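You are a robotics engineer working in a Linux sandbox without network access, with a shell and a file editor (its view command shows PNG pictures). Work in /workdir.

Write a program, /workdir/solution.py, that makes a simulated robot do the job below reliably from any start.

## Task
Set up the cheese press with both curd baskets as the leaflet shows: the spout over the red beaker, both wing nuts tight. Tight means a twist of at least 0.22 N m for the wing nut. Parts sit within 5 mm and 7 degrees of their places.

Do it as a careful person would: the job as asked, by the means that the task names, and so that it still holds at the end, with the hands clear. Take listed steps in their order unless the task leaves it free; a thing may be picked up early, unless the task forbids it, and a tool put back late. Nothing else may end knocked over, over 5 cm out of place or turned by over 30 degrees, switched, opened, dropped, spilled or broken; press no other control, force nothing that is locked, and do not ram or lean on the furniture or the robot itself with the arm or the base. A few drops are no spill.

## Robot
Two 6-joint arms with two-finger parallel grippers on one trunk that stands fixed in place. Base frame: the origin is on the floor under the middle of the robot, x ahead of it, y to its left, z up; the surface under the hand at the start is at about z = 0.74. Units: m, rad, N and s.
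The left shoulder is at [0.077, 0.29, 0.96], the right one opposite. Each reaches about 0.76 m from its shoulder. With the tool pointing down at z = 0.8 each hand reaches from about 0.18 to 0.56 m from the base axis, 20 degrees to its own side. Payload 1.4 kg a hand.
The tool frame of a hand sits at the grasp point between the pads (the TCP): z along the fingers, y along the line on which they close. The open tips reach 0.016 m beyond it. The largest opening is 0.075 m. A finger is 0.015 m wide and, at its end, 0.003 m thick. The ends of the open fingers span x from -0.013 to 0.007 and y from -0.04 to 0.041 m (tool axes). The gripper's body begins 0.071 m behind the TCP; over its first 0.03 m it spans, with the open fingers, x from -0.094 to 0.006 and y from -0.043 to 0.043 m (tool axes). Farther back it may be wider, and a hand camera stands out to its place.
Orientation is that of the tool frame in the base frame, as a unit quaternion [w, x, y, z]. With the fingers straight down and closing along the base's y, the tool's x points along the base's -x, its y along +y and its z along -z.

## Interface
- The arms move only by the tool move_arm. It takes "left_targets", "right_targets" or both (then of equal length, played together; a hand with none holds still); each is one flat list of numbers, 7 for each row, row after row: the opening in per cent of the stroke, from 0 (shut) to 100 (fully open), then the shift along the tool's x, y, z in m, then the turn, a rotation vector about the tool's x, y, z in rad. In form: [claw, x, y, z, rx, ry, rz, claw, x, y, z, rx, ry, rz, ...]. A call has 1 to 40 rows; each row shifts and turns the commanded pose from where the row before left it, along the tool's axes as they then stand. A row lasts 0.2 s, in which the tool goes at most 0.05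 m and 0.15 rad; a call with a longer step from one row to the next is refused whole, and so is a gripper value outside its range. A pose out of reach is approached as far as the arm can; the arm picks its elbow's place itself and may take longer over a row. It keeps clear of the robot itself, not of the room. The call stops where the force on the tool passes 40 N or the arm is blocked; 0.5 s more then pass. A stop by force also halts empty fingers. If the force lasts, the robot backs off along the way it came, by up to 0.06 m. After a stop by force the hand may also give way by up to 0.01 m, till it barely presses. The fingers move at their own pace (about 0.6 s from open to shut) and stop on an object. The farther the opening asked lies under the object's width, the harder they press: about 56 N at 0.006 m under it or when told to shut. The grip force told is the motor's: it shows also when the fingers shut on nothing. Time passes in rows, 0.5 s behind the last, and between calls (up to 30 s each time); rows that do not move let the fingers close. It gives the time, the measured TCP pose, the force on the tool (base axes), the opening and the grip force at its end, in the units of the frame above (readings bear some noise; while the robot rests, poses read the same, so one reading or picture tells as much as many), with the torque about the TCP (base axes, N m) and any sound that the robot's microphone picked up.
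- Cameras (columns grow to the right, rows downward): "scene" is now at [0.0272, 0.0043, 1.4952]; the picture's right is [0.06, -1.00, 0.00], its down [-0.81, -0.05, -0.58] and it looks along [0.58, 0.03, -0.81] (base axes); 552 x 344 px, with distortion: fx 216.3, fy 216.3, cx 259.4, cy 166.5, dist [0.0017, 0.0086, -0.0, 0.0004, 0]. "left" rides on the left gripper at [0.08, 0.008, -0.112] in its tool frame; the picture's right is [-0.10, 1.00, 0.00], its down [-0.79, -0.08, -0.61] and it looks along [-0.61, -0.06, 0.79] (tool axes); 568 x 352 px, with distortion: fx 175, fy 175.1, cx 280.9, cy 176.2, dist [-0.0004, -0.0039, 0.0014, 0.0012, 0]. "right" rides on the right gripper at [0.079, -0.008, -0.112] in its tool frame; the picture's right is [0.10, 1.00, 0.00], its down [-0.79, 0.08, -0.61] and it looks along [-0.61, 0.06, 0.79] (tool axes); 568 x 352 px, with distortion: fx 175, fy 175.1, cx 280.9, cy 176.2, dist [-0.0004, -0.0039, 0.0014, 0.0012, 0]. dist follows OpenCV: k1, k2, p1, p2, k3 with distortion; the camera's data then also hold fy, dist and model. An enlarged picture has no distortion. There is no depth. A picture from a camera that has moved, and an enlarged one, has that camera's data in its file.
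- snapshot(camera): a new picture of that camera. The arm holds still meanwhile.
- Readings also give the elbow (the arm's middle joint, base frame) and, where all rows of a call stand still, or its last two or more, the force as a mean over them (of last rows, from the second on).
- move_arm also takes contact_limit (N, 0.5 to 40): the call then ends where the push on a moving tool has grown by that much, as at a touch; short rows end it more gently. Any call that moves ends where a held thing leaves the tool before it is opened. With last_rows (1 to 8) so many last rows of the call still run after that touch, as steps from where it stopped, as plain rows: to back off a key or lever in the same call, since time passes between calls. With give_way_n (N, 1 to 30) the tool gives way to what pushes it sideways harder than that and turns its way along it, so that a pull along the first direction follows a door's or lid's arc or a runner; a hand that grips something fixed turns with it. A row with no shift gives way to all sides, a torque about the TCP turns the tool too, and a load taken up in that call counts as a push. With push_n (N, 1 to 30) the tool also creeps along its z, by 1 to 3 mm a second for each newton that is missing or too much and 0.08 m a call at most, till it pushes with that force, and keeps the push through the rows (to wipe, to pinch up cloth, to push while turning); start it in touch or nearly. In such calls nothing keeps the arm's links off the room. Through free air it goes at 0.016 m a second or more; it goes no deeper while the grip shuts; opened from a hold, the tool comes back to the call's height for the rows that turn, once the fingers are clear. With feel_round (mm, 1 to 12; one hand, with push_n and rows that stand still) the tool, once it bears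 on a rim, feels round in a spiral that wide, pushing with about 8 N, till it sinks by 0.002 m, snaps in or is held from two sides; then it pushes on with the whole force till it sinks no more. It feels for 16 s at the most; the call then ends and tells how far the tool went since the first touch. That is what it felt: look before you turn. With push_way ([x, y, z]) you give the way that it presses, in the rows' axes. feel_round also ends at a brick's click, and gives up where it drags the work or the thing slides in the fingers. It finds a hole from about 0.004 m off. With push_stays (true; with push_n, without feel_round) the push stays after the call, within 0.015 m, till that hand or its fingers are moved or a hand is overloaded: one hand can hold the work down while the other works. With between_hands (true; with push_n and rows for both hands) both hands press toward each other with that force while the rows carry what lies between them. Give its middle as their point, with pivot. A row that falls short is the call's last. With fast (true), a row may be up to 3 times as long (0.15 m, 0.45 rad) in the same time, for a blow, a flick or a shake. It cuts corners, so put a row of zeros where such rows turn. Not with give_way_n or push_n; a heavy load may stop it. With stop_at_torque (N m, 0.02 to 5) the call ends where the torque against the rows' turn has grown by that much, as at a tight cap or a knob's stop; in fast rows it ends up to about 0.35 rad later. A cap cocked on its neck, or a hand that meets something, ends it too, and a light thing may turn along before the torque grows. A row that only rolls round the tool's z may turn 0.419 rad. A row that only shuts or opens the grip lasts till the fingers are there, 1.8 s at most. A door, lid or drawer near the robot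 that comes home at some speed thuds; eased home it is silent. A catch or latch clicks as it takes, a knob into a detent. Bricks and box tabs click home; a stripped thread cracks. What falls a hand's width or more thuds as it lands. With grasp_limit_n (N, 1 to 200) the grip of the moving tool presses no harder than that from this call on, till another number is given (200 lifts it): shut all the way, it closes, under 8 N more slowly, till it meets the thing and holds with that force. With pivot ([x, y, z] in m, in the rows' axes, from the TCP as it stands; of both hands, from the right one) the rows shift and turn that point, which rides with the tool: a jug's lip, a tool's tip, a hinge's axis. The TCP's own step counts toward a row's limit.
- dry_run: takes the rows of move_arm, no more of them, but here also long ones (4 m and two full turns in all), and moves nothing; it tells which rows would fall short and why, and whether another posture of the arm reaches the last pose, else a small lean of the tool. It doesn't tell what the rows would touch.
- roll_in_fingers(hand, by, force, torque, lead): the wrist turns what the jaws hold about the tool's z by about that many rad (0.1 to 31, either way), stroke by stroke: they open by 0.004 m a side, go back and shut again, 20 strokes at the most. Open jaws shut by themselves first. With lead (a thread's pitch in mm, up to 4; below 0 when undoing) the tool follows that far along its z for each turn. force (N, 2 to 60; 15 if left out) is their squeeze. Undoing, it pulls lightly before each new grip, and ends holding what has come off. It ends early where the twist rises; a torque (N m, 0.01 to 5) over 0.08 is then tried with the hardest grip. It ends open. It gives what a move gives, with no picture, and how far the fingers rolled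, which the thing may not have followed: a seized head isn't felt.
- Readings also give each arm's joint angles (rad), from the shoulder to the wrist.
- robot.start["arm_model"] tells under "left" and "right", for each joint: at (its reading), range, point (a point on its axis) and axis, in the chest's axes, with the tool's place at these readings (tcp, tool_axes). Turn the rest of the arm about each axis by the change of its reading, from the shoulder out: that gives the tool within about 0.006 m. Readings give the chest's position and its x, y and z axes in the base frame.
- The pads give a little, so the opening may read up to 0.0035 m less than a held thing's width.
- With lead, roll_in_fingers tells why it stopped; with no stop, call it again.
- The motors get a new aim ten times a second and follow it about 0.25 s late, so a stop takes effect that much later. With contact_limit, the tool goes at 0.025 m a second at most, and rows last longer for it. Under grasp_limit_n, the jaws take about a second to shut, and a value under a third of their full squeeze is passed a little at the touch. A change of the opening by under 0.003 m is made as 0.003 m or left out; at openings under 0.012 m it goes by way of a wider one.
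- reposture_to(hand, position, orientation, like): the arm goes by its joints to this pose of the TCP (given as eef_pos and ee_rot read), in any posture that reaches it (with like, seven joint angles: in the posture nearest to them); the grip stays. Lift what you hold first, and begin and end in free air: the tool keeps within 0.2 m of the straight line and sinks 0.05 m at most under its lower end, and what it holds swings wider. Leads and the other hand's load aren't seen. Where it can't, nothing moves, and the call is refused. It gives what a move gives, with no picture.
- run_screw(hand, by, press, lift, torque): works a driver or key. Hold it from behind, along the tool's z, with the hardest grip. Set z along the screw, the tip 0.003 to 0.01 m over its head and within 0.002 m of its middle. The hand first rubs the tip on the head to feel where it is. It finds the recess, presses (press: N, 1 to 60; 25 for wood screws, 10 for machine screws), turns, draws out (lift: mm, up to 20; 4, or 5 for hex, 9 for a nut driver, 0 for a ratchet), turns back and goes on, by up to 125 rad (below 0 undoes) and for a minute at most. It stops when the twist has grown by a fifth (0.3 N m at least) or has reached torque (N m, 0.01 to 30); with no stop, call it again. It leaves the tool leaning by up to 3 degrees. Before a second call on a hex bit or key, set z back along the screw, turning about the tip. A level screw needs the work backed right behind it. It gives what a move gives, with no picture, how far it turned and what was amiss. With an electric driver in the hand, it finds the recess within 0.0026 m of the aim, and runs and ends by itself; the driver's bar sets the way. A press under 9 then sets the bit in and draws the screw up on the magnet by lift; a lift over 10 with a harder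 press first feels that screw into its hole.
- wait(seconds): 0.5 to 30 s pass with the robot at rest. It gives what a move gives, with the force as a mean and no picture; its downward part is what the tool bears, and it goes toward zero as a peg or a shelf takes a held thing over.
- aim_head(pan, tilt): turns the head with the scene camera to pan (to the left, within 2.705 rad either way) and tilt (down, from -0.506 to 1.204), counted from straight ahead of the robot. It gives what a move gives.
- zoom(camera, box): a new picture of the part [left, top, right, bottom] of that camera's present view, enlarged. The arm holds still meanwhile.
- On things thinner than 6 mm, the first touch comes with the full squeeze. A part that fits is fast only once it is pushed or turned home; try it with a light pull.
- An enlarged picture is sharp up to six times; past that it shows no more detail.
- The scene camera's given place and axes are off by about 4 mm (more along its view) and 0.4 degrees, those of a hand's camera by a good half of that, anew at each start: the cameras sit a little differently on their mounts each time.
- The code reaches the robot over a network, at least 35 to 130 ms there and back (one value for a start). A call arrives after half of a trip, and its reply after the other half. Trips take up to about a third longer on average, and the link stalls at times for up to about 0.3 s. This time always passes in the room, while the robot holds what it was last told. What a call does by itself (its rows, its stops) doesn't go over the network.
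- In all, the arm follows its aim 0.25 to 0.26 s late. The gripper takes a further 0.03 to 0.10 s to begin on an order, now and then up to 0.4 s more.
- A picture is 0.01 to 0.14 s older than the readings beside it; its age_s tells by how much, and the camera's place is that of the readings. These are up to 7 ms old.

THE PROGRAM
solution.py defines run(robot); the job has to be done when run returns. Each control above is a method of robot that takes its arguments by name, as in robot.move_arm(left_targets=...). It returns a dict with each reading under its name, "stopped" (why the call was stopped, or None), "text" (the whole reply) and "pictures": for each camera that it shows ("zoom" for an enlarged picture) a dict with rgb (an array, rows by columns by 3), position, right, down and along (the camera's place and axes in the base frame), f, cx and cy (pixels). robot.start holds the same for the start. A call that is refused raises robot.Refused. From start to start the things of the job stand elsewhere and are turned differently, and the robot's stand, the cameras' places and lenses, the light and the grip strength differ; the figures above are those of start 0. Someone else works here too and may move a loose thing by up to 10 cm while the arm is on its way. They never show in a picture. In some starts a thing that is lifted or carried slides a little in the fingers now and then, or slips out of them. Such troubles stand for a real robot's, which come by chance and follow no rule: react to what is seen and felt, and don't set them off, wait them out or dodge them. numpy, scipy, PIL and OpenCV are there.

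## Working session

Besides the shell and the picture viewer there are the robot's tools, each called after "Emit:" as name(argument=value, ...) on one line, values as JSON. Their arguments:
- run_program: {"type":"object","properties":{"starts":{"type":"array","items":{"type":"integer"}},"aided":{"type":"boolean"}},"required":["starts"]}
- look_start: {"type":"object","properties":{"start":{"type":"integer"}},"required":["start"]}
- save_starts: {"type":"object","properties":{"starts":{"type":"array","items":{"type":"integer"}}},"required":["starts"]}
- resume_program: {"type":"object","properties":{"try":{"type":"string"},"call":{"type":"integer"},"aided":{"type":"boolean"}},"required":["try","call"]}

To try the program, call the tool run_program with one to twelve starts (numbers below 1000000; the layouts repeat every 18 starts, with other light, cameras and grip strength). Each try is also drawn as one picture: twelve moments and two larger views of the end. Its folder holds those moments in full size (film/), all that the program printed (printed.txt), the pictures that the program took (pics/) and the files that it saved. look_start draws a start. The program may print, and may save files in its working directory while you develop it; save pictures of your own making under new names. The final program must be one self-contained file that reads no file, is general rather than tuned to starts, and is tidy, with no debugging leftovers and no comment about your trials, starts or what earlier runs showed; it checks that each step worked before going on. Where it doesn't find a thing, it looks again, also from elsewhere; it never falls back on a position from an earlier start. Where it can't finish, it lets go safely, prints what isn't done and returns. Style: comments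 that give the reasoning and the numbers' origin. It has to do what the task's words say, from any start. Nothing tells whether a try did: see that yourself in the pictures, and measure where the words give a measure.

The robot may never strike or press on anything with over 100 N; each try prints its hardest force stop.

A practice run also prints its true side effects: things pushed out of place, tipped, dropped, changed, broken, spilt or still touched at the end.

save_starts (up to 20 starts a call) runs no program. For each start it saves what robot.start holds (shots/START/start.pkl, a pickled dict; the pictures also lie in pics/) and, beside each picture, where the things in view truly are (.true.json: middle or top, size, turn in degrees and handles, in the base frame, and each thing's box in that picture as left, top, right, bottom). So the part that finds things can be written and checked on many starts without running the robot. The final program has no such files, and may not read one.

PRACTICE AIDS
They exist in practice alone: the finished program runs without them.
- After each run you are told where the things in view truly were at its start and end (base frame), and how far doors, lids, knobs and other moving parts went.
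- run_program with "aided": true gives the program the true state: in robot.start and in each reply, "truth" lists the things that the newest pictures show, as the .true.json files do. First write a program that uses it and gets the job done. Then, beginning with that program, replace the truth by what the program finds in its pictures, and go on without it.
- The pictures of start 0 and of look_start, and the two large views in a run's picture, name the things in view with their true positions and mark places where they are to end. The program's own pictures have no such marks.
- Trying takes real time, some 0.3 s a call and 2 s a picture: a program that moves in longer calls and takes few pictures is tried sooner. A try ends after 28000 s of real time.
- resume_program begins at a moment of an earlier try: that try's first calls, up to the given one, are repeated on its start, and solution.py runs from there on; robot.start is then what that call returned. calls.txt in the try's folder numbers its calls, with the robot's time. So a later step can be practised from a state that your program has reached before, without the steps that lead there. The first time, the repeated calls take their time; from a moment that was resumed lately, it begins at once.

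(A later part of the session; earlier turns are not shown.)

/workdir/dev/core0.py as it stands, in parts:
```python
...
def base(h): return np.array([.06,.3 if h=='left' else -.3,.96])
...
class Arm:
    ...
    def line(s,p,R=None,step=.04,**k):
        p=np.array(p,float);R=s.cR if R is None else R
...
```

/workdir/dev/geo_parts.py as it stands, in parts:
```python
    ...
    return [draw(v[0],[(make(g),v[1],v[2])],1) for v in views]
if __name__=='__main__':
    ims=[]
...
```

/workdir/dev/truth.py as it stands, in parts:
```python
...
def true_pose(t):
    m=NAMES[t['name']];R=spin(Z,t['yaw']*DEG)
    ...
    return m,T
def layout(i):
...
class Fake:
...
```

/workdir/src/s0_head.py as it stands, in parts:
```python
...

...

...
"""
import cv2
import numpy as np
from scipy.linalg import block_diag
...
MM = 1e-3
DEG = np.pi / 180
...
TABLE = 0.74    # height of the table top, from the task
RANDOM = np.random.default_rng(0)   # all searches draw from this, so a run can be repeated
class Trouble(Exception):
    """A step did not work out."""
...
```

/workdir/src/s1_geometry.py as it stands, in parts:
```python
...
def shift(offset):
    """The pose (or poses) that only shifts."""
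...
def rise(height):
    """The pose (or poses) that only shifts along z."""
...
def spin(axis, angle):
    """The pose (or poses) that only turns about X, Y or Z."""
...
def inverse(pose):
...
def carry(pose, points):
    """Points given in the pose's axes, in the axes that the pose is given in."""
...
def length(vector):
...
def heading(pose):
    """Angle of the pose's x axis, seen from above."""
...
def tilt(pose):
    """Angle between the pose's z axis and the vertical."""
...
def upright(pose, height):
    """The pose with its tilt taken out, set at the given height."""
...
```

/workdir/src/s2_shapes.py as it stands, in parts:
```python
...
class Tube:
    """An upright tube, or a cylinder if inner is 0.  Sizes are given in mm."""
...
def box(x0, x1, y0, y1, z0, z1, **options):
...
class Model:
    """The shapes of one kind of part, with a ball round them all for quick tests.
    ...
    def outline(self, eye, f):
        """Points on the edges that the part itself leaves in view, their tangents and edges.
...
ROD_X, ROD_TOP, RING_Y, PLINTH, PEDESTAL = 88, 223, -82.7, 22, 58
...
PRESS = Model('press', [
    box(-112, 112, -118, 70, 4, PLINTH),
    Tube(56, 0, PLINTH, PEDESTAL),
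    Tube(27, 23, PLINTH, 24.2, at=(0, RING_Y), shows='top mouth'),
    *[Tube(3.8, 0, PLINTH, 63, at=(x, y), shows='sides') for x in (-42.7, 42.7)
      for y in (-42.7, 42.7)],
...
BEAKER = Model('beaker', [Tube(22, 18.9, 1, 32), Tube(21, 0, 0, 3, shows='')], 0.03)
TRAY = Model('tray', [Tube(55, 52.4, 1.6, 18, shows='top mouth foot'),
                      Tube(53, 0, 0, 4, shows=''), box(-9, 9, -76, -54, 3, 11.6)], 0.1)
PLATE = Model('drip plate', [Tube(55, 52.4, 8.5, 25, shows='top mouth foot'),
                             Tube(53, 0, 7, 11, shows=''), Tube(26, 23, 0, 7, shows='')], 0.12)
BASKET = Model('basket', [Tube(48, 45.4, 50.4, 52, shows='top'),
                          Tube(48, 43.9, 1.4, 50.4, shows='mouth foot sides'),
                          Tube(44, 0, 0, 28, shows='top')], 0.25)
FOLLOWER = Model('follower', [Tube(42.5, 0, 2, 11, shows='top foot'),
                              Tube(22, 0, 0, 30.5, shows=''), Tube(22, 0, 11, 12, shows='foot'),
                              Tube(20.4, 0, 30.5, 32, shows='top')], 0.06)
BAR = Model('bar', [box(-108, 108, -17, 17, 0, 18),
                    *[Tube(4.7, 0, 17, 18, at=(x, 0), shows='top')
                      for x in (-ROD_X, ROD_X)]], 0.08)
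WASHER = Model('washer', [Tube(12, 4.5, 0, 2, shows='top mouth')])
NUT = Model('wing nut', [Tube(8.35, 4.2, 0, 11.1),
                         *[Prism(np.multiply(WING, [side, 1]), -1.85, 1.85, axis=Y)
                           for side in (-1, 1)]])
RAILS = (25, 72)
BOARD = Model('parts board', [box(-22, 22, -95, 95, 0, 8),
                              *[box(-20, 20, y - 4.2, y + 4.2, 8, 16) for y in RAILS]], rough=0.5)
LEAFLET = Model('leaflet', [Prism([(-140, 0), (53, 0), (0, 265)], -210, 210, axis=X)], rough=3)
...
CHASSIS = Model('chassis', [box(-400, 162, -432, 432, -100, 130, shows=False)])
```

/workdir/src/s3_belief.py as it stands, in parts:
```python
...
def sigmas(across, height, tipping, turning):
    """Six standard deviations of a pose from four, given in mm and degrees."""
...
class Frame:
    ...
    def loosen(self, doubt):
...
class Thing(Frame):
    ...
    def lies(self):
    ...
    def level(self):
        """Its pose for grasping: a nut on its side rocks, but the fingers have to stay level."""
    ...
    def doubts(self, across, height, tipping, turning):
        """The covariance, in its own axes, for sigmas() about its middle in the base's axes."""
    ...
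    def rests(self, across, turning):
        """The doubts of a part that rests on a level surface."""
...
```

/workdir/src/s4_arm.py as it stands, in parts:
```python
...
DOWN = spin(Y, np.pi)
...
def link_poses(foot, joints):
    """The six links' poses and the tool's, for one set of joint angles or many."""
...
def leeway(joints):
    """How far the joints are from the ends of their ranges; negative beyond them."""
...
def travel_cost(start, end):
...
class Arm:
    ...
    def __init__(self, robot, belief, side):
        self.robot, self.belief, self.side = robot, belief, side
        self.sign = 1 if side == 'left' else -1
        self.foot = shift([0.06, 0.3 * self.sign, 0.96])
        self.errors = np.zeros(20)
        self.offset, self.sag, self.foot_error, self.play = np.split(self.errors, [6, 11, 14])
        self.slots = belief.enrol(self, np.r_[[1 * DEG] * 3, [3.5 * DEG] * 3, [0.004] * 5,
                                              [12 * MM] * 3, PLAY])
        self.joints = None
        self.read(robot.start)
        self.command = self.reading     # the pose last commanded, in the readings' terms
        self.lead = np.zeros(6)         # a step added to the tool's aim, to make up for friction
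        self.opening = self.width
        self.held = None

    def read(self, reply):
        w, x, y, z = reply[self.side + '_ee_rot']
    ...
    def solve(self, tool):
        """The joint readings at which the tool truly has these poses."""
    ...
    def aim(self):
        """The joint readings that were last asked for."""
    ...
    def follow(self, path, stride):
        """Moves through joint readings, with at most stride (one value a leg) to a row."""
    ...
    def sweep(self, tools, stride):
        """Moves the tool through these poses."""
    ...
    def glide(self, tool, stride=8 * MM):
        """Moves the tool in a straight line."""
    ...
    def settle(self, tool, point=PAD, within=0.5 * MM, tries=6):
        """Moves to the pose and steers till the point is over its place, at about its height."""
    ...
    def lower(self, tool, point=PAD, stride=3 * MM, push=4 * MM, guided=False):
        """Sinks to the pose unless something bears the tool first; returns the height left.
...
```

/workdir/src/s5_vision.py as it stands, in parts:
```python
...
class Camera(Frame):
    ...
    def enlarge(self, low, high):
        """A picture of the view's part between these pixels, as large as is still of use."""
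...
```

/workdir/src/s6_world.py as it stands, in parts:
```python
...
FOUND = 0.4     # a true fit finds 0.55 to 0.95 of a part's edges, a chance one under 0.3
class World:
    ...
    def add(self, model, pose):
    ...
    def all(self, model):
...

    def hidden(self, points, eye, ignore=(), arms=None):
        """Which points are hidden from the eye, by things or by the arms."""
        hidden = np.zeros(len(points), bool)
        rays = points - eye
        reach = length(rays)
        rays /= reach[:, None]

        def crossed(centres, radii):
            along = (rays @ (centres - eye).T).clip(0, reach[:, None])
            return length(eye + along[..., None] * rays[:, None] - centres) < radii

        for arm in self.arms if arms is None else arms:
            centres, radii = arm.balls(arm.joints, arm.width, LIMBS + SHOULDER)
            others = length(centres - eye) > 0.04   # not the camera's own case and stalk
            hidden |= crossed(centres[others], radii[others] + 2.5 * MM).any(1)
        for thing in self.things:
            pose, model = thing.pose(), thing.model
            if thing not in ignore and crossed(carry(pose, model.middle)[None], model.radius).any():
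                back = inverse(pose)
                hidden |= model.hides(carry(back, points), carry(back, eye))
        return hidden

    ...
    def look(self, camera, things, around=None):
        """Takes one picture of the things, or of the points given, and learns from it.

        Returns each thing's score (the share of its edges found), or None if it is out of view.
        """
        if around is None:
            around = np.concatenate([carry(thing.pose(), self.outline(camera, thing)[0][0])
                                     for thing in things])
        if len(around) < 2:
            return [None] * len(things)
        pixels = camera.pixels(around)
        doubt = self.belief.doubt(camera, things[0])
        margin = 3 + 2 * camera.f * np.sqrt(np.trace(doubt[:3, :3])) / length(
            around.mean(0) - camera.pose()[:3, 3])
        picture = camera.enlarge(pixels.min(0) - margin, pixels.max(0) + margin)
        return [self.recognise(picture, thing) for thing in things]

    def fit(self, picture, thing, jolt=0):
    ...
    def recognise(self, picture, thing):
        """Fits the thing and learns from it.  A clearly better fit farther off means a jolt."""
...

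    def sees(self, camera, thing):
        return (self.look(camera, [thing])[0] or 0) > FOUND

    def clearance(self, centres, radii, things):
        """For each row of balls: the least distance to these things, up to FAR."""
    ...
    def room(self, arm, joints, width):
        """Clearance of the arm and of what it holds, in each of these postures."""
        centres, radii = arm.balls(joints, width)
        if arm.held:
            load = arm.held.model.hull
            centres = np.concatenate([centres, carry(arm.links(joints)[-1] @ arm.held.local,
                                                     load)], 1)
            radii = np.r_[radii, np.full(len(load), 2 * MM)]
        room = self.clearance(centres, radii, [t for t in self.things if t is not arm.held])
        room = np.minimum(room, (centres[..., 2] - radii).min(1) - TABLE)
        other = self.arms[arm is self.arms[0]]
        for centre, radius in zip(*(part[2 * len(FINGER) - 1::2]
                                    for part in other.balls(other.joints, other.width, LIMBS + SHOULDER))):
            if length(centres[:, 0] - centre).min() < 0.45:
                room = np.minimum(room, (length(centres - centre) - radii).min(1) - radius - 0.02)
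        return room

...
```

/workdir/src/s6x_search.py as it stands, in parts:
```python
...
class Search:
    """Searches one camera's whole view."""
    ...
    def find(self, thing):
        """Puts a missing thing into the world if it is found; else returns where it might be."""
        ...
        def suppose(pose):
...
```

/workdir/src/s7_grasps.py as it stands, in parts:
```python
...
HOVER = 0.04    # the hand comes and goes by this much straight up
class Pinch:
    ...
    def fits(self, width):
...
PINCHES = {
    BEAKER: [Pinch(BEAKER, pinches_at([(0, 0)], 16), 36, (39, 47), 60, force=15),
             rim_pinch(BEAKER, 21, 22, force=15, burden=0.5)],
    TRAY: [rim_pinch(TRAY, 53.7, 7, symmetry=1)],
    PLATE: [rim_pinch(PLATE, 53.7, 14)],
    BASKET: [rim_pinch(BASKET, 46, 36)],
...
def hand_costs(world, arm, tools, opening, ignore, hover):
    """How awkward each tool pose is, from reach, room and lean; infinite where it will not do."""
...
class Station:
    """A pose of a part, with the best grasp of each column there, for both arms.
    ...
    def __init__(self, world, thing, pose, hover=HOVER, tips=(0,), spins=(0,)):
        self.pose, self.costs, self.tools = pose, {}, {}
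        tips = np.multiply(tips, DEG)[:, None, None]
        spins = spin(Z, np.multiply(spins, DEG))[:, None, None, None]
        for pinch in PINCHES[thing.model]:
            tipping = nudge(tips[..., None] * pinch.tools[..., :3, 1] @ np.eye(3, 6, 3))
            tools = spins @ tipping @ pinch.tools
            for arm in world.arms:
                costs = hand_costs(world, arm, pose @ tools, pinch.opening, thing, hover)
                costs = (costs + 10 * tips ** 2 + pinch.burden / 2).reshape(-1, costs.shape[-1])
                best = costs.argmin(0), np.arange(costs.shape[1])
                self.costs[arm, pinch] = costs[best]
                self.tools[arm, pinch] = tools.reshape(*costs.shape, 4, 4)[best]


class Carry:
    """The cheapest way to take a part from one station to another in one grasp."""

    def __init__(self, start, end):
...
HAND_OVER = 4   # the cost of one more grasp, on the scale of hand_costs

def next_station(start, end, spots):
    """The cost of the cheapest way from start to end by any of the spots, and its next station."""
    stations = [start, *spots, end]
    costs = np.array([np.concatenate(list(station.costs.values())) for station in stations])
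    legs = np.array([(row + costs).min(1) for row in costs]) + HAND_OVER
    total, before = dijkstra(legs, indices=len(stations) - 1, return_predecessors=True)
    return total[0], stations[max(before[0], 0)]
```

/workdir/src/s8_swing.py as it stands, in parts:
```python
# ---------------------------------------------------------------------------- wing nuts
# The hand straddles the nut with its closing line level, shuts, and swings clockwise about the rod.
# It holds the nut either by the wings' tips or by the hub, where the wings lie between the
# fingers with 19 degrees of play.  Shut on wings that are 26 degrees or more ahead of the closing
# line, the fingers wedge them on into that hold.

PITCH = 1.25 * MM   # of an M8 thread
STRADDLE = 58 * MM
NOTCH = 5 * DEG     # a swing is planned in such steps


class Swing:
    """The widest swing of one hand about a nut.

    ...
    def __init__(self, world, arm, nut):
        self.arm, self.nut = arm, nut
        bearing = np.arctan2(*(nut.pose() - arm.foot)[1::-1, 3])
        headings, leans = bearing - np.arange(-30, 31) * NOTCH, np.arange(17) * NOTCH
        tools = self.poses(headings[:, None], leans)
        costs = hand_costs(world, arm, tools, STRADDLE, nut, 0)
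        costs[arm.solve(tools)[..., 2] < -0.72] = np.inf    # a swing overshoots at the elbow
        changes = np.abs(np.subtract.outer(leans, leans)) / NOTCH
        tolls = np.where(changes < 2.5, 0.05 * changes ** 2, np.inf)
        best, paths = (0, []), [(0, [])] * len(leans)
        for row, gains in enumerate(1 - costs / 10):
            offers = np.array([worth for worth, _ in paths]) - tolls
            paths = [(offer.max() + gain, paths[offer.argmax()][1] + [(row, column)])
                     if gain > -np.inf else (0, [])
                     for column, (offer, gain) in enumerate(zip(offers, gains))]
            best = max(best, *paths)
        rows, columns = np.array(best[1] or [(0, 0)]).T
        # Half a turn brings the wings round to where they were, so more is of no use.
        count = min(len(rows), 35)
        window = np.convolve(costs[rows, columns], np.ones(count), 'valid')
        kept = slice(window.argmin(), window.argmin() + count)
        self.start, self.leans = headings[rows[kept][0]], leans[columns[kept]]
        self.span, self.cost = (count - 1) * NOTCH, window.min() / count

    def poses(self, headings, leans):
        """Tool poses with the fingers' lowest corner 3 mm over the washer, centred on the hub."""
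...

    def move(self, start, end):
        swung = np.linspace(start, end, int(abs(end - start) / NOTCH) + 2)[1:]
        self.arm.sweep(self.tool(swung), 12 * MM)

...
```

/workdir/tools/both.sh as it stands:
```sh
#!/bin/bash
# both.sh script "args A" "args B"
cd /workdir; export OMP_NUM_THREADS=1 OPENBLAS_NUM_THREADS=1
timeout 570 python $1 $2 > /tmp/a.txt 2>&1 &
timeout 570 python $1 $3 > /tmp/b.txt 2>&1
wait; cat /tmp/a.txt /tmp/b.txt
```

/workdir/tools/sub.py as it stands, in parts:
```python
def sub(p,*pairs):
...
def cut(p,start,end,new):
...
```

```bash
cd /workdir
python - <<'E'
import sys;sys.path.insert(0,'/workdir/tools')
from sub import *
cut('s8_swing.py',"# The hand straddles","PITCH =",'''# The hand straddles the nut with its closing line level, shuts, and swings clockwise about the rod.
# It holds the nut by the wings' tips, or by the hub with the wings between the fingers.  At any
# other angle the shutting fingers would wedge the nut round, and with a tight nut the whole press.

''')
sub('s8_swing.py',("""NOTCH = 5 * DEG     # a swing is planned in such steps
""","""NOTCH = 5 * DEG     # a swing is planned in such steps
# The twist (N m) beyond that of free running at which the nut is tight.  It is about twice what
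# the task asks, as the motors tell it only roughly; the press turns on the table at about 1.
TIGHT = 0.42
"""))
cut('s8_swing.py',"    def move(self, start, end):",None,'''    def move(self, end):
        swung = np.linspace(self.swung, end, int(abs(end - self.swung) / NOTCH) + 2)[1:]
        self.swung = end
        self.arm.sweep(self.tool(swung), 12 * MM)

    def bite(self):
        """Swings back as far as a hold can be had, and shuts.  Returns the wings' play there.

        The tips hold with the wings -6 to 5 degrees ahead of the closing line.  The hub holds
        from 75 to 102 degrees; under load the wings then fall back to 66, against the fingers.
        """
        ahead = (self.start + np.pi / 2 - heading(self.nut.pose()) + 6 * DEG) % np.pi - 6 * DEG
        by_tips = ahead < 75 * DEG
        self.move(max(0, ahead - (5 if by_tips else 102) * DEG))
        self.arm.settle(self.tool(self.swung), within=1 * MM)
        with suppress(Slip):
            self.arm.grip(0, grasp_limit_n=200)
        return 0 if by_tips else ahead - self.swung - 66 * DEG

    def stroke(self, step, twists):
        """Turns the nut on, feeling after each step.  Returns how far, and whether it is tight.

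        twists gathers the readings, most of which are those of free running.  At its stop the
        nut and the wrist together yield a degree for 0.08 N m.
        """
        arm, play = self.arm, self.bite()
        first, width, twist, strained = self.swung, arm.width, 0, 0
        with suppress(Slip):
            # The limit on strained steps is for a press that turns before the twist is reached.
            while self.swung < self.span and twist < TIGHT and strained < play + 16 * DEG:
                size = step if twist < TIGHT / 3 else 2 * DEG
                self.move(min(self.span, self.swung + size))
                twist = arm.wrench[5] - np.median(twists)
                twists.append(arm.wrench[5])
                strained = strained + size if twist > TIGHT / 2 else 0
        tight = abs(arm.width - width) < 3 * MM and (
            twist > TIGHT or twist > 0.7 * TIGHT and strained > play + 16 * DEG)
        turned = self.swung - first
        with suppress(Slip):
            arm.grip(STRADDLE)
        self.nut.local = self.nut.local @ rise(-PITCH * turned / (2 * np.pi))
        self.move(self.span / 2)
        return turned, tight


''')
sub('s8_swing.py',("""window.min() / count
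""","""window.min() / count
        self.swung = self.span / 2
"""))
sub('s0_head.py',("import cv2\n","from contextlib import contextmanager, suppress\n\nimport cv2\n"))
sub('s4_arm.py',("""        self.held = None

    def read""","""        self.held = None                # the part in the fingers
        self.way = None                 # how the last part was to be taken, till the hand is clear

    @contextmanager
    def as_if_at(self, joints):
        here, self.joints = self.joints, joints
        yield
        self.joints = here

    def read"""))
sub('s6_world.py',("""        room = np.minimum(room, (centres[..., 2] - radii).min(1) - TABLE)
""","""        # A missing part may stand anywhere; the baskets are the tallest.
        floor = TABLE + (BASKET.height if self.missing else 0)
        room = np.minimum(room, (centres[..., 2] - radii).min(1) - floor)
"""),
("""    def sees(self, camera, thing):
""","""    def suppose(self, camera, thing, poses, others=()):
        \"\"\"Looks for the thing in several poses on its parent, and goes on from the best.\"\"\"
        around = np.concatenate([carry(thing.pose() @ inverse(thing.local) @ pose, thing.model.hull)
                                 for pose in poses])
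        picture, scores = self.picture(camera, thing, around), []
        for thing.local in poses:
            fit = self.fit(picture, thing)
            scores.append(fit.score if fit else 0)
        thing.local = poses[np.argmax(scores)]
        return [(self.recognise(picture, part) or 0) > FOUND for part in (thing, *others)][0]

    def sees(self, camera, thing):
"""),
("""        pixels = camera.pixels(around)
        doubt = self.belief.doubt(camera, things[0])
        margin = 3 + 2 * camera.f * np.sqrt(np.trace(doubt[:3, :3])) / length(
            around.mean(0) - camera.pose()[:3, 3])
        picture = camera.enlarge(pixels.min(0) - margin, pixels.max(0) + margin)
        return [self.recognise(picture, thing) for thing in things]
""","""        picture = self.picture(camera, things[0], around)
        return [self.recognise(picture, thing) for thing in things]

    def picture(self, camera, thing, around):
        \"\"\"An enlarged picture of these points, with a margin for the doubt about the thing.\"\"\"
        pixels = camera.pixels(around)
        doubt = self.belief.doubt(camera, thing)
        margin = 3 + 2 * camera.f * np.sqrt(np.trace(doubt[:3, :3])) / length(
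            around.mean(0) - camera.pose()[:3, 3])
        return camera.enlarge(pixels.min(0) - margin, pixels.max(0) + margin)
"""))
sub('s2_shapes.py',("RAILS = (25, 72)\n","""# All that will stand on the pedestal in the end.
STACK = Model('stack', [Tube(55, 0, PEDESTAL, 186), box(-110, 110, -22, 22, 186, 229)])
RAILS = (25, 72)
"""))
sub('s7_grasps.py',('''def next_station(start, end, spots):''','''def next_station(start, end, spots, direct=True):'''),
("""    total, before = dijkstra""","""    if not direct:
        legs[-1, 0] = np.inf
    total, before = dijkstra"""))
E
cat > src/s9_job.py <<'E'
# ---------------------------------------------------------------------------- finding the parts

def parked(arm):
    return np.array([1.5 * arm.sign, 0, -0.1, -0.3, 0, 0])


class Surveyor(World):
    """Finds the parts and the arms' errors."""

    def park(self, arm):
        """Swings the arm out to its side, where it hides nothing on the table."""
        if travel_cost(arm.joints, parked(arm)) > 0.03:
            self.travel(arm, parked(arm))

    def unfold(self):
        """Raises both hands straight up, then parks them, before anything has been seen."""
        for arm in self.arms:
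            raised = arm.joints - [0, 0.5, 0, 0, 0, 0]
            for goal in (raised, np.r_[parked(arm)[0], raised[1:]], parked(arm)):
                arm.follow(np.linspace(arm.aim(), goal, 20)[1:], 40 * MM)

    def viewpoints(self, arm, points, distance, room, leans=(-0.3, 0.8), count=600):
        """Random postures in which the arm's camera looks at a point from about that far."""
        bearing = np.arctan2(*(points - arm.foot[:3, 3]).T[1::-1])
        tools = (spin(Z, bearing + RANDOM.normal(0, 0.6, count))
                 @ spin(Y, -RANDOM.uniform(*leans, count)) @ DOWN
                 @ spin(Z, RANDOM.normal(0, 0.6, count)))
        # The point is to lie in the picture's upper half, which the hand does not fill.
        sight = RANDOM.normal([0, -0.3, 1], [0.25, 0.15, 0], (count, 3))
        sight *= (distance * RANDOM.uniform(0.8, 1.25, count) / length(sight))[:, None]
        tools[:, :3, 3] = points - (tools @ arm.camera.local @ shift(sight))[:, :3, 3]
        joints = arm.solve(tools)
        joints = joints[leeway(joints) > 0.08]
        return joints[self.room(arm, joints, arm.opening) > room][:40] if len(joints) else []

    def calibrate(self, arm):
        """Learns the arm's errors by looking at the press from where they show most."""
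        def worth(joints):
            effort = 1 + travel_cost(arm.joints, joints)
            with arm.as_if_at(joints):
                doubt = self.belief.doubt(arm.camera, self.press).diagonal()
                seen = self.outline(arm.camera, self.press)[1]
            return np.sqrt(doubt[:3].sum() + 0.04 * doubt[3:].sum()) * seen ** 2 / effort

        self.park(self.other(arm))
        views = 0
        for _ in range(12):
            choices = self.viewpoints(arm, carry(self.press.pose(), [0, 0, 0.08]), 0.32,
                                      0.049 if views < 2 else 0.035)
            if len(choices):
                self.travel(arm, max(choices, key=worth))
                views += self.sees(arm.camera, self.press)
            if views == 6:
                return
        raise Trouble(f'the {arm.side} hand does not see the press')

    def search(self, camera, zoom):
        """Finds missing things in their order till one fails; returns where that one might be."""
        view = Search(self, camera, zoom)
        for thing in sorted(self.missing, key=lambda thing: list(KINDS).index(thing.model)):
            leads = view.find(thing)
            if thing in self.missing and thing.model is LEAFLET:
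                self.missing.remove(thing)      # it stands beyond the parts and is not needed
            elif thing in self.missing:
                return thing, leads
        return None, []

    def peek(self, thing, leads):
        """Looks for the thing with the hands, first where the scene camera does not see."""
        grid = np.stack(np.meshgrid(np.arange(0.13, 0.75, 0.025), np.arange(-0.6, 0.75, 0.025),
                                    TABLE + 5 * MM), -1).reshape(-1, 3)
        grid = grid[self.clearance(grid[:, None], 0, self.things[1:]) > 0.01]
        chances = 0.02 + self.hidden(grid, self.scene.pose()[:3, 3])

        def in_sight(arm, joints):
            with arm.as_if_at(joints):
                eye, pixels = arm.camera.pose()[:3, 3], arm.camera.pixels(grid)
                # Small parts need a near view, flat ones a steep one.
                seen = (np.all((pixels > 30) & (pixels < arm.camera.size - 30), 1)
                        & (length(grid - eye) < min(0.45, 1.5 * (eye[2] - TABLE))))
                seen[seen] = ~self.hidden(grid[seen], eye, arms=[arm])
            return seen

        for _ in range(10):
            weights = chances * (1 + 10 * sum(length(grid - lead) < 0.09 for lead in leads))
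            targets = RANDOM.choice(grid, 600, p=weights / weights.sum())
            views = [(arm, joints) for arm in self.arms
                     for joints in self.viewpoints(arm, targets, 0.3, 0.03, (-0.7, 0.8))]
            arm, joints = max(views, key=lambda view: weights @ in_sight(*view))
            self.park(self.other(arm))
            self.travel(arm, joints)
            chances[in_sight(arm, joints)] *= 0.1
            leads = leads + self.search(arm.camera, 2)[1][:1]
            if thing not in self.missing:
                return
        raise Trouble(f'a {thing.model.name} is not found')

    def survey(self):
        while self.missing:
            for arm in self.arms:
                self.park(arm)
            thing, leads = self.search(self.scene, 3)
            if thing:
                self.peek(thing, leads)

    def lose(self, thing):
        self.things.remove(thing)
        self.missing.append(thing)


# ---------------------------------------------------------------------------- carrying

class Seat:
    """Where a kind of part is to go: a pose on the base, which is the press or the table.

    The part has a close fit from entry (mm) above it, and is let go at drop above it.  It rests
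    on the part in another seat, and inside that can only be play off its middle.  rods are those
    that it goes down on.
    """

    def __init__(self, model, base, place, entry=3, on=None, play=None, drop=0, rods=(), **freedom):
        self.model, self.base, self.place, self.on, self.play = model, base, place, on, play
        self.entry, self.drop, self.rods, self.freedom = entry * MM, drop * MM, rods, freedom
        self.part = None

    def guides(self):
        return [guide for guide in (self.on and self.on.part, self.base)
                if guide and guide.model is not CHASSIS]

    def pose(self):
        place = self.place.copy()
        if self.play:
            off = (inverse(self.base.pose()) @ self.on.part.pose())[:2, 3]
            place[:2, 3] = off * max(0, 1 - self.play * MM / (length(off) + 1e-9))
        return self.base.pose() @ place

    def station(self, world, thing):
        station = Station(world, thing, rise(self.drop) @ self.pose(),
                          max(self.entry - self.drop + 0.018, 0.03), **self.freedom)
        station.seat = self
        return station

    def holds(self, thing):
        """Whether the part sits here, by 3.5 mm and 5 degrees of the task's 5 and 7."""
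        off = inverse(self.base.pose() @ self.place) @ thing.pose()
        askew = abs(heading(off)) if self.model is TRAY else 0
        if self.model is NUT:   # it goes on down its thread
            off[2, 3] = max(off[2, 3], 0)
        return length(off[:3, 3]) < 3.5 * MM and max(tilt(off), askew) < 5 * DEG


# Aims (mm) for a part that catches: along the camera's sight, where it judges worst, and across.
RETRIES = [(0, 0), (1.2, 0), (-1.2, 0), (0, 0), (2.4, 0), (-2.4, 0), (0, 1.2), (0, -1.2)]


class Porter(Surveyor):
    """Takes parts from place to place."""

    def spots(self, thing, rested, count):
        """Seats on free table, among the places where parts have stood.

        The part stands upright there, or lies as it did when it rested in the given pose.
        """
        model, others = thing.model, [other for other in self.things if other is not thing]
        corners = self.ground[RANDOM.integers(len(self.ground), size=(20 * count, 3))]
        places = np.einsum('ni,nij->nj', RANDOM.dirichlet([1, 1, 1], len(corners)), corners)
        poses = spin(Z, RANDOM.uniform(-np.pi, np.pi, len(places)))
        if tilt(rested) > 1:
            poses[::2] = poses[::2] @ rested
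        poses[:, :3, 3] = places * [1, 1, 0]
        poses = rise(TABLE - carry(poses, model.hull)[..., 2].min(1)) @ poses
        shares = np.linspace(0, 1, 4)[:, None, None]
        points = (model.middle + shares * (model.hull - model.middle)).reshape(-1, 3)
        free = self.clearance(carry(poses, points), 0, others) > 0.025
        return [Seat(model, self.table, rise(-TABLE) @ pose) for pose in poses[free][:count]]

    def plan(self, starts, seat, direct=True):
        """Which of the parts to take, how, and whither: to the seat, or first to a spot."""
        for count in (0, 60, 120, 240):
            choices = []
            for thing, start in starts.items():
                spots = [spot.station(self, thing)
                         for spot in self.spots(thing, start.pose, count)] if count else []
                cost, station = next_station(start, seat.station(self, thing), spots, direct)
                choices.append((cost, thing, start, station))
            cost, thing, start, station = min(choices, key=lambda choice: choice[0])
            if cost < (np.inf if count else 2.5 * HAND_OVER):
                return thing, Carry(start, station), station.seat
        raise Trouble(f'neither arm can bring the {seat.model.name} to its place')

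    def move(self, thing, way, seat):
        self.suspect = thing
        self.pick_up(thing, way)
        self.set_down(way.arm, seat, way.turn)

    def pick_up(self, thing, way):
        arm, name = way.arm, thing.model.name

        def tool(height):
            return rise(height) @ thing.level() @ way.tool

        self.park(self.other(arm))
        arm.opening = way.pinch.opening
        self.travel(arm, tool(HOVER))
        arm.way = way
        for height in (HOVER, 0.022):
            arm.settle(tool(height), within=2 * MM)
            if not self.sees(arm.camera, thing):
                raise Trouble(f'the {name} is not where it was')
        arm.settle(tool(0.018), within=1 * MM)
        floor = -4 * MM if way.pinch.scrapes or thing.lies() else 0
        if arm.lower(tool(floor), stride=5 * MM) + floor > 3 * MM:
            raise Trouble(f'the fingers met something on their way round the {name}')
        arm.grip(0, grasp_limit_n=way.pinch.force)
        if not way.pinch.fits(arm.width):
            raise Trouble(f'the fingers missed the {name}')
        thing.put(arm, thing.pose(), thing.doubts(1.5, 1.5, 3, 3))
        way.roll = inverse(thing.level()) @ thing.pose()
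        arm.held = thing
        arm.glide(rise(HOVER) @ arm.pose())
        self.look(arm.camera, [thing])

    def watch(self, arm, seat, cameras):
        """Looks at the held part together with what it has to fit."""
        thing, guides = arm.held, seat.guides()
        thing.loosen(thing.doubts(0.3, 0.3, 0.5, 0.3))
        for guide in guides:    # the press creeps when it is touched
            guide.loosen(guide.doubts(0.2, 0.05, 0.05, 0.1))
        tips = [carry(self.press.pose(), [x * MM, 0, (ROD_TOP + 8) * MM]) for x in seat.rods]
        views = [tip + 0.03 * np.r_[np.eye(3), -np.eye(3)] for tip in tips] or [np.concatenate(
            [carry(pose, thing.model.hull) for pose in (thing.pose(), seat.pose())])]
        seen = np.array([[(score or 0) > FOUND for score in self.look(camera, [thing] + guides, view)]
                         for camera in cameras for view in views]).any(0)
        if not seen[0]:
            raise Trouble(f'the {thing.model.name} is not seen in the hand')
        return seen[1:].any() or not guides

    def set_down(self, arm, seat, turn):
        """Lines the held part up over its seat, lowers it, and lets go once it is seen there."""
        thing = arm.held

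        def tool(height, aside=(0, 0)):
            return shift([*aside, height]) @ seat.pose() @ turn @ arm.way.roll @ inverse(thing.local)

        self.travel(arm, tool(seat.entry + 0.022))
        arm.settle(tool(seat.entry + 0.02), thing.local[:3, 3], within=1.5 * MM)
        if not self.watch(arm, seat, [arm.camera, self.scene]):
            raise Trouble('the press is not where it was')
        for along, across in RETRIES:
            arm.settle(tool(seat.entry + 0.008), thing.local[:3, 3], within=1 * MM)
            self.watch(arm, seat, [arm.camera, self.scene])
            sight = thing.pose()[:3, 3] - arm.camera.pose()[:3, 3]
            aside = spin(Z, np.arctan2(sight[1], sight[0]))[:2, :2] @ [along * MM, across * MM]
            point = thing.local[:3, 3]
            arm.settle(tool(seat.entry + 0.004, aside), point, within=0.5 * MM)
            if seat.entry > 0.01 and arm.lower(tool(seat.entry - 4 * MM, aside), point,
                                               stride=1.5 * MM if seat.rods else 3 * MM) > 2 * MM:
                continue
            arm.lower(tool(seat.drop or -3 * MM), point, guided=bool(seat.rods))
            self.watch(arm, seat, [arm.camera])
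            off = inverse(seat.pose() @ turn) @ thing.pose()
            if thing.pose()[2, 3] < seat.pose()[2, 3] + seat.drop + 3 * MM and (
                    length(off[:2, 3]) < 4 * MM):
                return self.let_go(arm, seat)
        raise Trouble(f'the {thing.model.name} does not go into its place')

    def let_go(self, arm, seat):
        thing = arm.held
        arm.glide(rise(1 * MM) @ arm.pose())
        pose = thing.pose()
        arm.grip(arm.way.pinch.opening)
        arm.held = None
        if thing.lies():
            pose = rise(seat.pose()[2, 3] - pose[2, 3]) @ pose
        else:
            pose = upright(pose, seat.pose()[2, 3])
        doubt = thing.rests(2, 3) if seat.base is self.table else thing.doubts(1.5, 1.5, 1.5, 2)
        thing.put(seat.base, pose, doubt)
        arm.glide(rise(HOVER) @ arm.pose())
        arm.way = None
        if not any([self.sees(camera, thing) for camera in (arm.camera, self.scene)]):
            raise Trouble(f'the {thing.model.name} is not seen where it was let go')

    def put_away(self, arm):
        """Sets the held part down on the table, with the grasp that it has."""
        thing, way = arm.held, arm.way
        spots = self.spots(thing, way.origin, 200)
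        tools = np.array([spot.pose() @ way.tool for spot in spots])
        costs = hand_costs(self, arm, tools, way.pinch.opening, thing, HOVER)
        self.set_down(arm, spots[np.argmin(costs + 3 * length((tools - arm.pose())[:, :3, 3]))],
                      np.eye(4))

    def clear_hands(self):
        """Gets both hands empty and parked, from wherever a trouble has left them."""
        for arm in self.arms:
            if arm.held and not (arm.way.pinch.fits(arm.width) and self.sees(arm.camera, arm.held)):
                arm.held.put(None, arm.held.pose(), np.zeros((6, 6)))
                self.lose(arm.held)
                arm.held = None
            if arm.way:
                with suppress(Trouble):
                    if not arm.held:
                        arm.grip(arm.way.pinch.opening)
                    arm.glide(rise(HOVER) @ arm.pose())
            if arm.held:
                self.put_away(arm)
            arm.way = None
        for arm in self.arms:
            self.park(arm)

    def recover(self):
        """Checks on everything that is in view, and searches for what is not where it was."""
        self.clear_hands()
        for thing in self.things[1:]:
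            if thing is self.suspect and thing.parent is not self.press:
                self.lose(thing)
            elif (thing is self.suspect or thing.parent is not self.press) and (
                    self.outline(self.scene, thing)[1] > 0.5 and thing.model is not LEAFLET
                    and not self.sees(self.scene, thing)):
                self.lose(thing)
        self.survey()


# ---------------------------------------------------------------------------- the job

REACH = 0.55    # farther from both shoulders than this, a hand cannot swing round a rod
PULL = 0.035    # the press is drawn nearer by this much at most, well within the task's 5 cm


class Job(Porter):

    def __init__(self, robot):
        super().__init__(robot)
        self.press, self.suspect, self.ground = self.missing[0], None, None
        self.twists = [0.12]    # what the motors read while a nut runs free
        self.seats = []

        def seat(model, x, y, z, entry, **options):
            self.seats.append(Seat(model, self.press, shift([x * MM, y * MM, z * MM]), entry,
                                   **options))
            return self.seats[-1]

        # The leaflet's order.  The heights add up from the parts' sizes.
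        seat(BEAKER, 0, RING_Y, PLINTH, 3)
        below = seat(TRAY, 0, 0, PEDESTAL, 7)
        for model, z, entry, play in ((BASKET, 62, 14, 3), (FOLLOWER, 90, 24, 0.5),
                                      (PLATE, 115, 7, 0.3), (BASKET, 126, 14, 3),
                                      (FOLLOWER, 154, 24, 0.5)):
            below = seat(model, 0, 0, z, entry, on=below, play=play)
        self.bar = seat(BAR, 0, 0, 186, 37, rods=(-ROD_X, ROD_X))
        for x in (-ROD_X, ROD_X):   # the fingers reach below a washer, so it slides the last bit
            seat(WASHER, x, 0, 204, 19, on=self.bar, drop=7, rods=[x], tips=(0, -10, 10, -20, 20))
        # A rod's top 11 mm have no thread.
        self.nuts = [seat(NUT, x, 0, 212, 11, on=self.bar, rods=[x], spins=range(0, 180, 15))
                     for x in (-ROD_X, ROD_X)]
        self.undone = [f'the {seat.model.name} is not in place' for seat in self.seats]
        self.undone.append('the wing nuts are not tight')

    def insist(self, step, *arguments):
        """Does a step; after a trouble it sorts things out and begins that step anew."""
        for tries in range(6):
            try:
                if tries:
                    self.recover()
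                return step(*arguments)
            except Trouble as trouble:
                print(f'Trouble: {trouble}.')
        raise Trouble('six tries have failed')

    def work(self):
        self.unfold()
        self.insist(self.get_ready)
        for nut in self.all(NUT):
            self.insist(self.make_way, nut)
        # The far nut comes first, as the hand passes close over the near rod to turn it.
        self.nuts.sort(key=lambda seat: -seat.pose()[0, 3])
        for seat in self.seats[:-2]:
            if seat is self.bar:
                self.insist(self.draw_near, self.press.pose()[:3, 3].copy())
            self.insist(self.fill, seat)
            self.undone.pop(0)
        # Each nut is run down before the next is tightened, so that the bar comes down level.
        self.insist(self.screw, self.nuts[0], False)
        self.undone.pop(0)
        self.insist(self.screw, self.nuts[1], True)
        self.undone.pop(0)
        for seat in 3 * self.nuts:
            if self.insist(self.screw, seat, True) < 60 * DEG:
                break
        self.undone.pop(0)

    def get_ready(self):
        self.search(self.scene, 3)
        if self.press in self.missing:
            raise Trouble('the press is not found')
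        for arm in self.arms:
            self.calibrate(arm)
        self.survey()
        self.ground = np.array([thing.pose()[:3, 3] for thing in self.things
                                if thing.model not in (CHASSIS, LEAFLET)])

    def fill(self, seat):
        """Brings a part to the seat, by way of the table where one grasp will not do."""
        taken = [other.part for other in self.seats if other is not seat]
        for _ in range(5):
            parts = [part for part in self.all(seat.model) if part not in taken]
            there = [part for part in parts if part.parent is self.press]
            if there and seat.holds(there[0]):
                seat.part = there[0]
                return
            self.move(*self.plan({part: Station(self, part, part.level()) for part in there or parts},
                                 seat))
        raise Trouble(f'the {seat.model.name} does not stay in its place')

    def pull(self):
        """The arm that is to draw the press nearer, and the shift: none if both rods are near."""
        ways = [min([(arm, (arm.foot - seat.pose())[:3, 3] * [1, 1, 0]) for arm in self.arms],
                    key=lambda way: length(way[1])) for seat in self.nuts]
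        arm, way = max(ways, key=lambda way: length(way[1]))
        return arm, way / length(way) * PULL * (length(way) > REACH)

    def make_way(self, nut):
        """Sets a nut aside if the finished stack would shut it in."""
        start = Station(self, nut, nut.level())
        pulled = shift(self.pull()[1]) @ self.press.pose()
        ghosts = [self.add(model, pulled) for model in (PRESS, STACK)]
        try:
            if Station(self, nut, nut.level()).least() < 2 * HAND_OVER or start.least() == np.inf:
                return
            aside = self.plan({nut: start}, self.nuts[0], direct=False)
        finally:
            self.things = [thing for thing in self.things if thing not in ghosts]
        self.move(*aside)

    def draw_near(self, origin):
        """Pulls the press nearer by a rod, held so low that it slides and does not tip."""
        arm, pull = self.pull()
        if not pull.any() or length(self.press.pose()[:3, 3] - origin) > PULL / 4:
            return
        grips = shift([(x * MM, 0, z * MM) for x in (-ROD_X, ROD_X) for z in (75, 90, 105)])
        tools = (self.press.pose() @ grips[:, None, None]
                 @ spin(Z, np.arange(0, 360, 10) * DEG)[:, None]
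                 @ spin(Y, np.array([-60, -67, -74]) * DEG) @ DOWN @ rise(-5 * MM)).reshape(-1, 4, 4)
        costs = sum(hand_costs(self, arm, poses, 0.03, ignore, 0) for poses, ignore in (
            (tools, None), (tools @ rise(-0.04), None), (shift(pull) @ tools, self.press)))
        if costs.min() == np.inf:
            return
        grip = inverse(self.press.pose()) @ tools[costs.argmin()]
        self.park(self.other(arm))
        arm.opening = 0.03
        self.travel(arm, self.press.pose() @ grip @ rise(-0.04))
        if not self.sees(arm.camera, self.press):
            raise Trouble('the press is not where it was')
        arm.settle(self.press.pose() @ grip, within=1 * MM)
        start = arm.pose()
        try:
            arm.grip(0, grasp_limit_n=200)
            # The soft arm stretches by a few centimetres before the press follows.
            for share in np.arange(0.15, 2.5, 0.15):
                arm.glide(shift(share * pull) @ start, 3 * MM)
                if (arm.pose() - start)[:3, 3] @ pull > 0.9 * PULL ** 2:
                    break
        finally:
            moved = shift((arm.pose() - start)[:3, 3])
            arm.glide(moved @ start)
            arm.grip(0.03)
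            arm.glide(moved @ start @ rise(-0.04))
        # It has turned about the rod by some degrees as it trailed.
        rod = shift([np.sign(grip[0, 3]) * ROD_X * MM, 0, 0])
        poses = moved @ self.press.pose() @ rod @ spin(Z, np.arange(-12, 13, 4) * DEG) @ inverse(rod)
        self.press.loosen(self.press.rests(4, 2))
        if not (self.suppose(self.scene, self.press, poses) and self.sees(arm.camera, self.press)):
            raise Trouble('the press is not seen after the pull')

    def screw(self, seat, tight):
        """Sets a nut on and turns it down to its washer, or till it is tight; returns how far."""
        self.fill(seat)
        nut, bar = seat.part, self.bar.part
        self.suspect = nut
        swing = max((Swing(self, arm, nut) for arm in self.arms),
                    key=lambda swing: swing.span - swing.cost / 2)
        arm, total, fast = swing.arm, 0, False
        if swing.span < 90 * DEG:
            raise Trouble('neither hand can swing round the wing nut')

        def height():
            """Finds the wings; returns how far the nut is above its washer."""
            nut.loosen(np.diag(sigmas(0.1, 0.3, 0.1, 10) ** 2))
            bar.loosen(bar.doubts(0.2, 0.15, 0.1, 0.1))
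            self.press.loosen(self.press.rests(0.5, 0.3))
            if not self.suppose(arm.camera, nut, nut.local @ spin(Z, np.arange(6) * np.pi / 6), [bar]):
                raise Trouble('the wing nut is not seen on its rod')
            return (inverse(bar.pose()) @ nut.pose())[2, 3] - BAR.height - WASHER.height

        self.park(self.other(arm))
        arm.opening = STRADDLE
        self.travel(arm, swing.tool(swing.swung) @ rise(-0.03))
        height()
        try:
            arm.glide(swing.tool(swing.swung))
            for _ in range(70):     # 7 mm of thread are 35 of the shortest strokes
                above = height()
                if above < (1 * MM if fast else 0 if tight else 0.3 * MM) and (fast or not tight):
                    return total
                # The stop comes about a millimetre after the washer is touched.
                turned, fast = swing.stroke((25 if above > 1.2 * MM else 6) * DEG, self.twists)
                total += turned
            raise Trouble('the wing nut does not come down')
        finally:
            arm.grip(STRADDLE)
            arm.glide(swing.tool(swing.swung) @ rise(-0.03))


def run(robot):
    job = Job(robot)
    try:
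        job.work()
    except (Trouble, robot.Refused) as trouble:
        print(f'Given up: {trouble}.')
    with suppress(Trouble, robot.Refused):
        job.clear_hands()
    print('Not done: ' + '; '.join(job.undone) + '.' if job.undone else 'The press is set up.')
E
python - <<'E'
import sys;sys.path.insert(0,'/workdir/tools')
from sub import *
sub('s6_world.py',("""    def hidden(self""","""    def other(self, arm):
        return self.arms[arm is self.arms[0]]

    def hidden(self"""),("other = self.arms[arm is self.arms[0]]\n        for","other = self.other(arm)\n        for"))
sub('s7_grasps.py',("""4, 4)[best]

""","""4, 4)[best]

    def least(self):
        return min(costs.min() for costs in self.costs.values())

"""))
sub('s9_job.py',("if above < (1 * MM if fast else 0 if tight else 0.3 * MM) and (fast or not tight):","if fast and above < 1.2 * MM or not tight and above < 0.3 * MM:"))
E
cat > dev/plan_test.py <<'E'
from truth import *
import time,sys
def world(i):
    w=Job(Fake(i))
    for t in layout(i):
        m,T=true_pose(t);th=[x for x in w.missing if x.model is m][0];th.local=T;w.missing.remove(th);w.things.append(th)
    w.lost,w.missing=w.missing,[]
    w.ground=np.array([t.pose()[:3,3] for t in w.things[1:] if t.model is not LEAFLET])
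    for a in w.arms: a.joints=parked(a);a.command=link_poses(a.foot,a.joints)[-1]
    return w
if __name__=='__main__':
  for i in map(int,sys.argv[1:]) if sys.argv[1:] else range(18):
    t0=time.time();w=world(i);out=[];legs=[]
    def move(th,c,to):
        lean=lambda T:f'{np.degrees(np.arcsin(-T[2,0])):.0f}';m=th.model
        legs.append(f"{c.arm.side[0]}{PINCHES[m].index(c.pinch)}/{c.cost:.1f}/{lean(th.pose()@c.tool)}>{lean(to.pose()@c.turn@c.tool)}");w.c=c.cost
        th.put(to.base,to.pose()@(c.turn if m is not WASHER else np.eye(4)),np.zeros((6,6)))
    w.move=move
    for n in w.all(NUT): w.make_way(n)
    if legs: out.append('ASIDE:'+'+'.join(legs))
    w.nuts.sort(key=lambda seat: -seat.pose()[0, 3])
    for seat in w.seats[:-2]+w.nuts:
        legs=[]
        if seat is w.bar:
            arm,pull=w.pull()
            if pull.any():
                class Stop(Exception): pass
                def travel(arm,T): out.append(f'PULL:{arm.side[0]} {(pull*1e3).round()} grip {((inverse(w.press.pose())@T@rise(.04))[:3,3]*1e3).round()} lean {np.degrees(np.arccos(-T[2,2])):.0f} q {arm.solve(T).round(1)}');raise Stop
                w.travel=travel
                try: w.draw_near(w.press.pose()[:3,3]);out.append('NOPULL')
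                except Stop: pass
                w.press.local=shift(pull)@w.press.local
                out.append('free %.0f'%(1e3*w.clearance(carry(w.press.pose(),PRESS.inside)[None],0,[t for t in w.things if t.parent is not w.press and t is not w.press])[0]))
        try: w.fill(seat)
        except Trouble: legs.append('FAIL')
        if len(legs)>1 or w.c>3 or 'FAIL' in legs: out.append(seat.model.name[:3]+':'+'+'.join(legs))
    for s in w.nuts:
        if s.part:
            s.part.local=s.part.local@rise(-.006)
    for s in w.nuts:
        if s.part: sw=max((Swing(w,a,s.part) for a in w.arms),key=lambda swing:swing.span-swing.cost/2);out.append(f'sw {sw.arm.side[0]}{sw.span/DEG:.0f}')
    print(i,' '.join(out),'%.0fs'%(time.time()-t0),flush=True)
E
tools/both.sh dev/plan_test.py "0 1 2 3 4 5 6 7 8" "9 10 11 12 13 14 15 16 17"
```

```text
0 bar:r1/3.2/50>50 win:r0/4.7/-30>60 win:r0/0.6/20>20+l0/2.1/40>-50 sw l170 sw l170 4s
1 was:r0/3.1/45>45 win:r0/0.6/0>0+l0/1.5/40>40 sw l130 sw l170 5s
2 win:r0/3.5/40>-50 win:FAIL sw l170 8s
3 bar:r0/0.4/10>10+l1/2.0/35>35 was:l0/3.4/50>50 win:r0/3.1/40>-50 win:r0/0.5/0>0+l0/2.1/40>-50 sw l150 sw l170 5s
4 bar:r0/0.3/0>0+l0/1.9/35>35 win:l0/0.9/20>20+l0/2.2/-30>60 sw l125 sw l160 5s
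5 win:r0/3.0/-30>60 sw l170 sw r160 3s
6 bar:r0/0.4/0>0+r3/4.1/50>50 was:r0/3.9/50>60 win:r0/3.5/0>90 win:r0/4.9/10>80 sw l140 sw r140 4s
Traceback (most recent call last):
  File "/workdir/dev/plan_test.py", line 19, in <module>
    for n in w.all(NUT): w.make_way(n)
                         ~~~~~~~~~~^^^
  File "/workdir/src/s9_job.py", line 430, in make_way
    aside = self.plan({nut: start}, self.nuts[0], direct=False)
  File "/workdir/src/s9_job.py", line 189, in plan
    raise Trouble(f'neither arm can bring the {seat.model.name} to its place')
lib.Trouble: neither arm can bring the wing nut to its place
9 win:r0/0.5/10>10+r0/2.2/-30>60 sw l150 sw l170 5s
10 win:FAIL sw r170 8s
Traceback (most recent call last):
  File "/workdir/dev/plan_test.py", line 19, in <module>
    for n in w.all(NUT): w.make_way(n)
                         ~~~~~~~~~~^^^
  File "/workdir/src/s9_job.py", line 430, in make_way
    aside = self.plan({nut: start}, self.nuts[0], direct=False)
  File "/workdir/src/s9_job.py", line 189, in plan
    raise Trouble(f'neither arm can bring the {seat.model.name} to its place')
lib.Trouble: neither arm can bring the wing nut to its place
```

```bash
cd /workdir; sed -i 's/box(-110, 110, -22, 22, 186, 229)/box(-108, 108, -17, 17, 186, 204)/' src/s2_shapes.py; cat > dev/t18.py <<'E'
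from plan_test import *
for i in range(18):
    w=world(i);out=f'{i} lost {[t.model.name for t in w.lost]}'
    for n in w.all(NUT):
        a=Station(w,n,n.level()).least();g=[w.add(m,shift(w.pull()[1])@w.press.pose()) for m in(PRESS,STACK)];b=Station(w,n,n.level()).least();w.things=w.things[:-2]
        out+=f' | {n.pose()[:3,3].round(3)} rel {(1e3*(inverse(w.press.pose())@n.pose())[:2,3]).round()} lies {int(n.lies())} {a:.1f} {b:.1f}'
    print(out)
E
python dev/t18.py
```

```text
0 lost ['leaflet'] | [ 0.525 -0.102  0.748] rel [-260. -126.] lies 1 0.4 0.4 | [ 0.226 -0.16   0.756] rel [-308.  175.] lies 1 3.0 3.0
1 lost ['leaflet'] | [ 0.503 -0.257  0.748] rel [-25. 296.] lies 1 0.3 0.3 | [ 0.312 -0.288  0.748] rel [169. 311.] lies 0 0.4 0.4
2 lost ['leaflet'] | [0.181 0.04  0.748] rel [184.  79.] lies 1 inf inf | [ 0.602 -0.118  0.748] rel [-243.  223.] lies 1 0.5 0.5
3 lost ['leaflet'] | [ 0.309 -0.192  0.748] rel [-367.  172.] lies 1 0.3 0.3 | [ 0.612 -0.156  0.748] rel [-331. -131.] lies 1 0.8 0.8
4 lost ['leaflet'] | [ 0.201 -0.029  0.748] rel [ 149. -318.] lies 1 1.0 1.0 | [ 0.268 -0.146  0.748] rel [ 272. -262.] lies 1 0.6 0.6
5 lost ['leaflet'] | [ 0.58  -0.215  0.748] rel [-272. -164.] lies 1 0.6 0.6 | [ 0.629 -0.281  0.748] rel [-337. -215.] lies 1 1.1 1.1
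6 lost ['leaflet'] | [ 0.55  -0.317  0.748] rel [373.  63.] lies 1 0.4 0.4 | [0.284 0.054 0.748] rel [  32. -240.] lies 1 0.6 0.6
7 lost ['leaflet'] | [ 0.535 -0.132  0.748] rel [182. -15.] lies 1 0.5 1.8 | [ 0.345 -0.341  0.748] rel [ 391. -205.] lies 1 0.2 0.2
8 lost ['leaflet'] | [ 0.283 -0.109  0.756] rel [ 276. -244.] lies 1 1.7 1.7 | [0.285 0.046 0.748] rel [ 124. -212.] lies 1 0.2 0.2
9 lost ['leaflet'] | [ 0.237 -0.419  0.748] rel [ -56. -528.] lies 1 0.4 0.4 | [ 0.54  -0.238  0.748] rel [ 211. -297.] lies 1 0.3 0.3
10 lost [] | [0.17  0.117 0.748] rel [ -50. -184.] lies 1 inf inf | [ 0.427 -0.303  0.748] rel [378.  59.] lies 1 0.2 0.2
11 lost ['leaflet'] | [ 0.329 -0.211  0.748] rel [ 361. -121.] lies 1 0.2 0.2 | [0.584 0.123 0.748] rel [ 27. 134.] lies 1 0.8 0.8
12 lost ['leaflet'] | [ 0.49  -0.412  0.748] rel [ 101. -529.] lies 1 0.2 0.2 | [ 0.28  -0.343  0.748] rel [-117. -494.] lies 1 0.2 0.2
13 lost ['leaflet'] | [ 0.669 -0.316  0.748] rel [ 134. -414.] lies 1 0.8 0.8 | [ 0.344 -0.28   0.748] rel [-191. -378.] lies 1 0.2 0.2
14 lost ['leaflet'] | [ 0.212 -0.186  0.748] rel [ 382. -191.] lies 1 0.8 0.8 | [0.232 0.142 0.748] rel [  54. -171.] lies 1 0.4 0.4
15 lost ['leaflet'] | [ 0.459 -0.05   0.748] rel [209. -37.] lies 1 0.3 0.4 | [0.284 0.079 0.748] rel [  74. -208.] lies 1 0.2 0.2
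16 lost ['leaflet'] | [ 0.598 -0.236  0.748] rel [  84. -299.] lies 1 0.5 0.5 | [ 0.254 -0.309  0.748] rel [-264. -347.] lies 1 0.4 0.4
17 lost [] | [ 0.186 -0.231  0.748] rel [ 399. -203.] lies 1 1.5 1.5 | [ 0.327 -0.209  0.748] rel [375. -62.] lies 1 0.4 0.4
```

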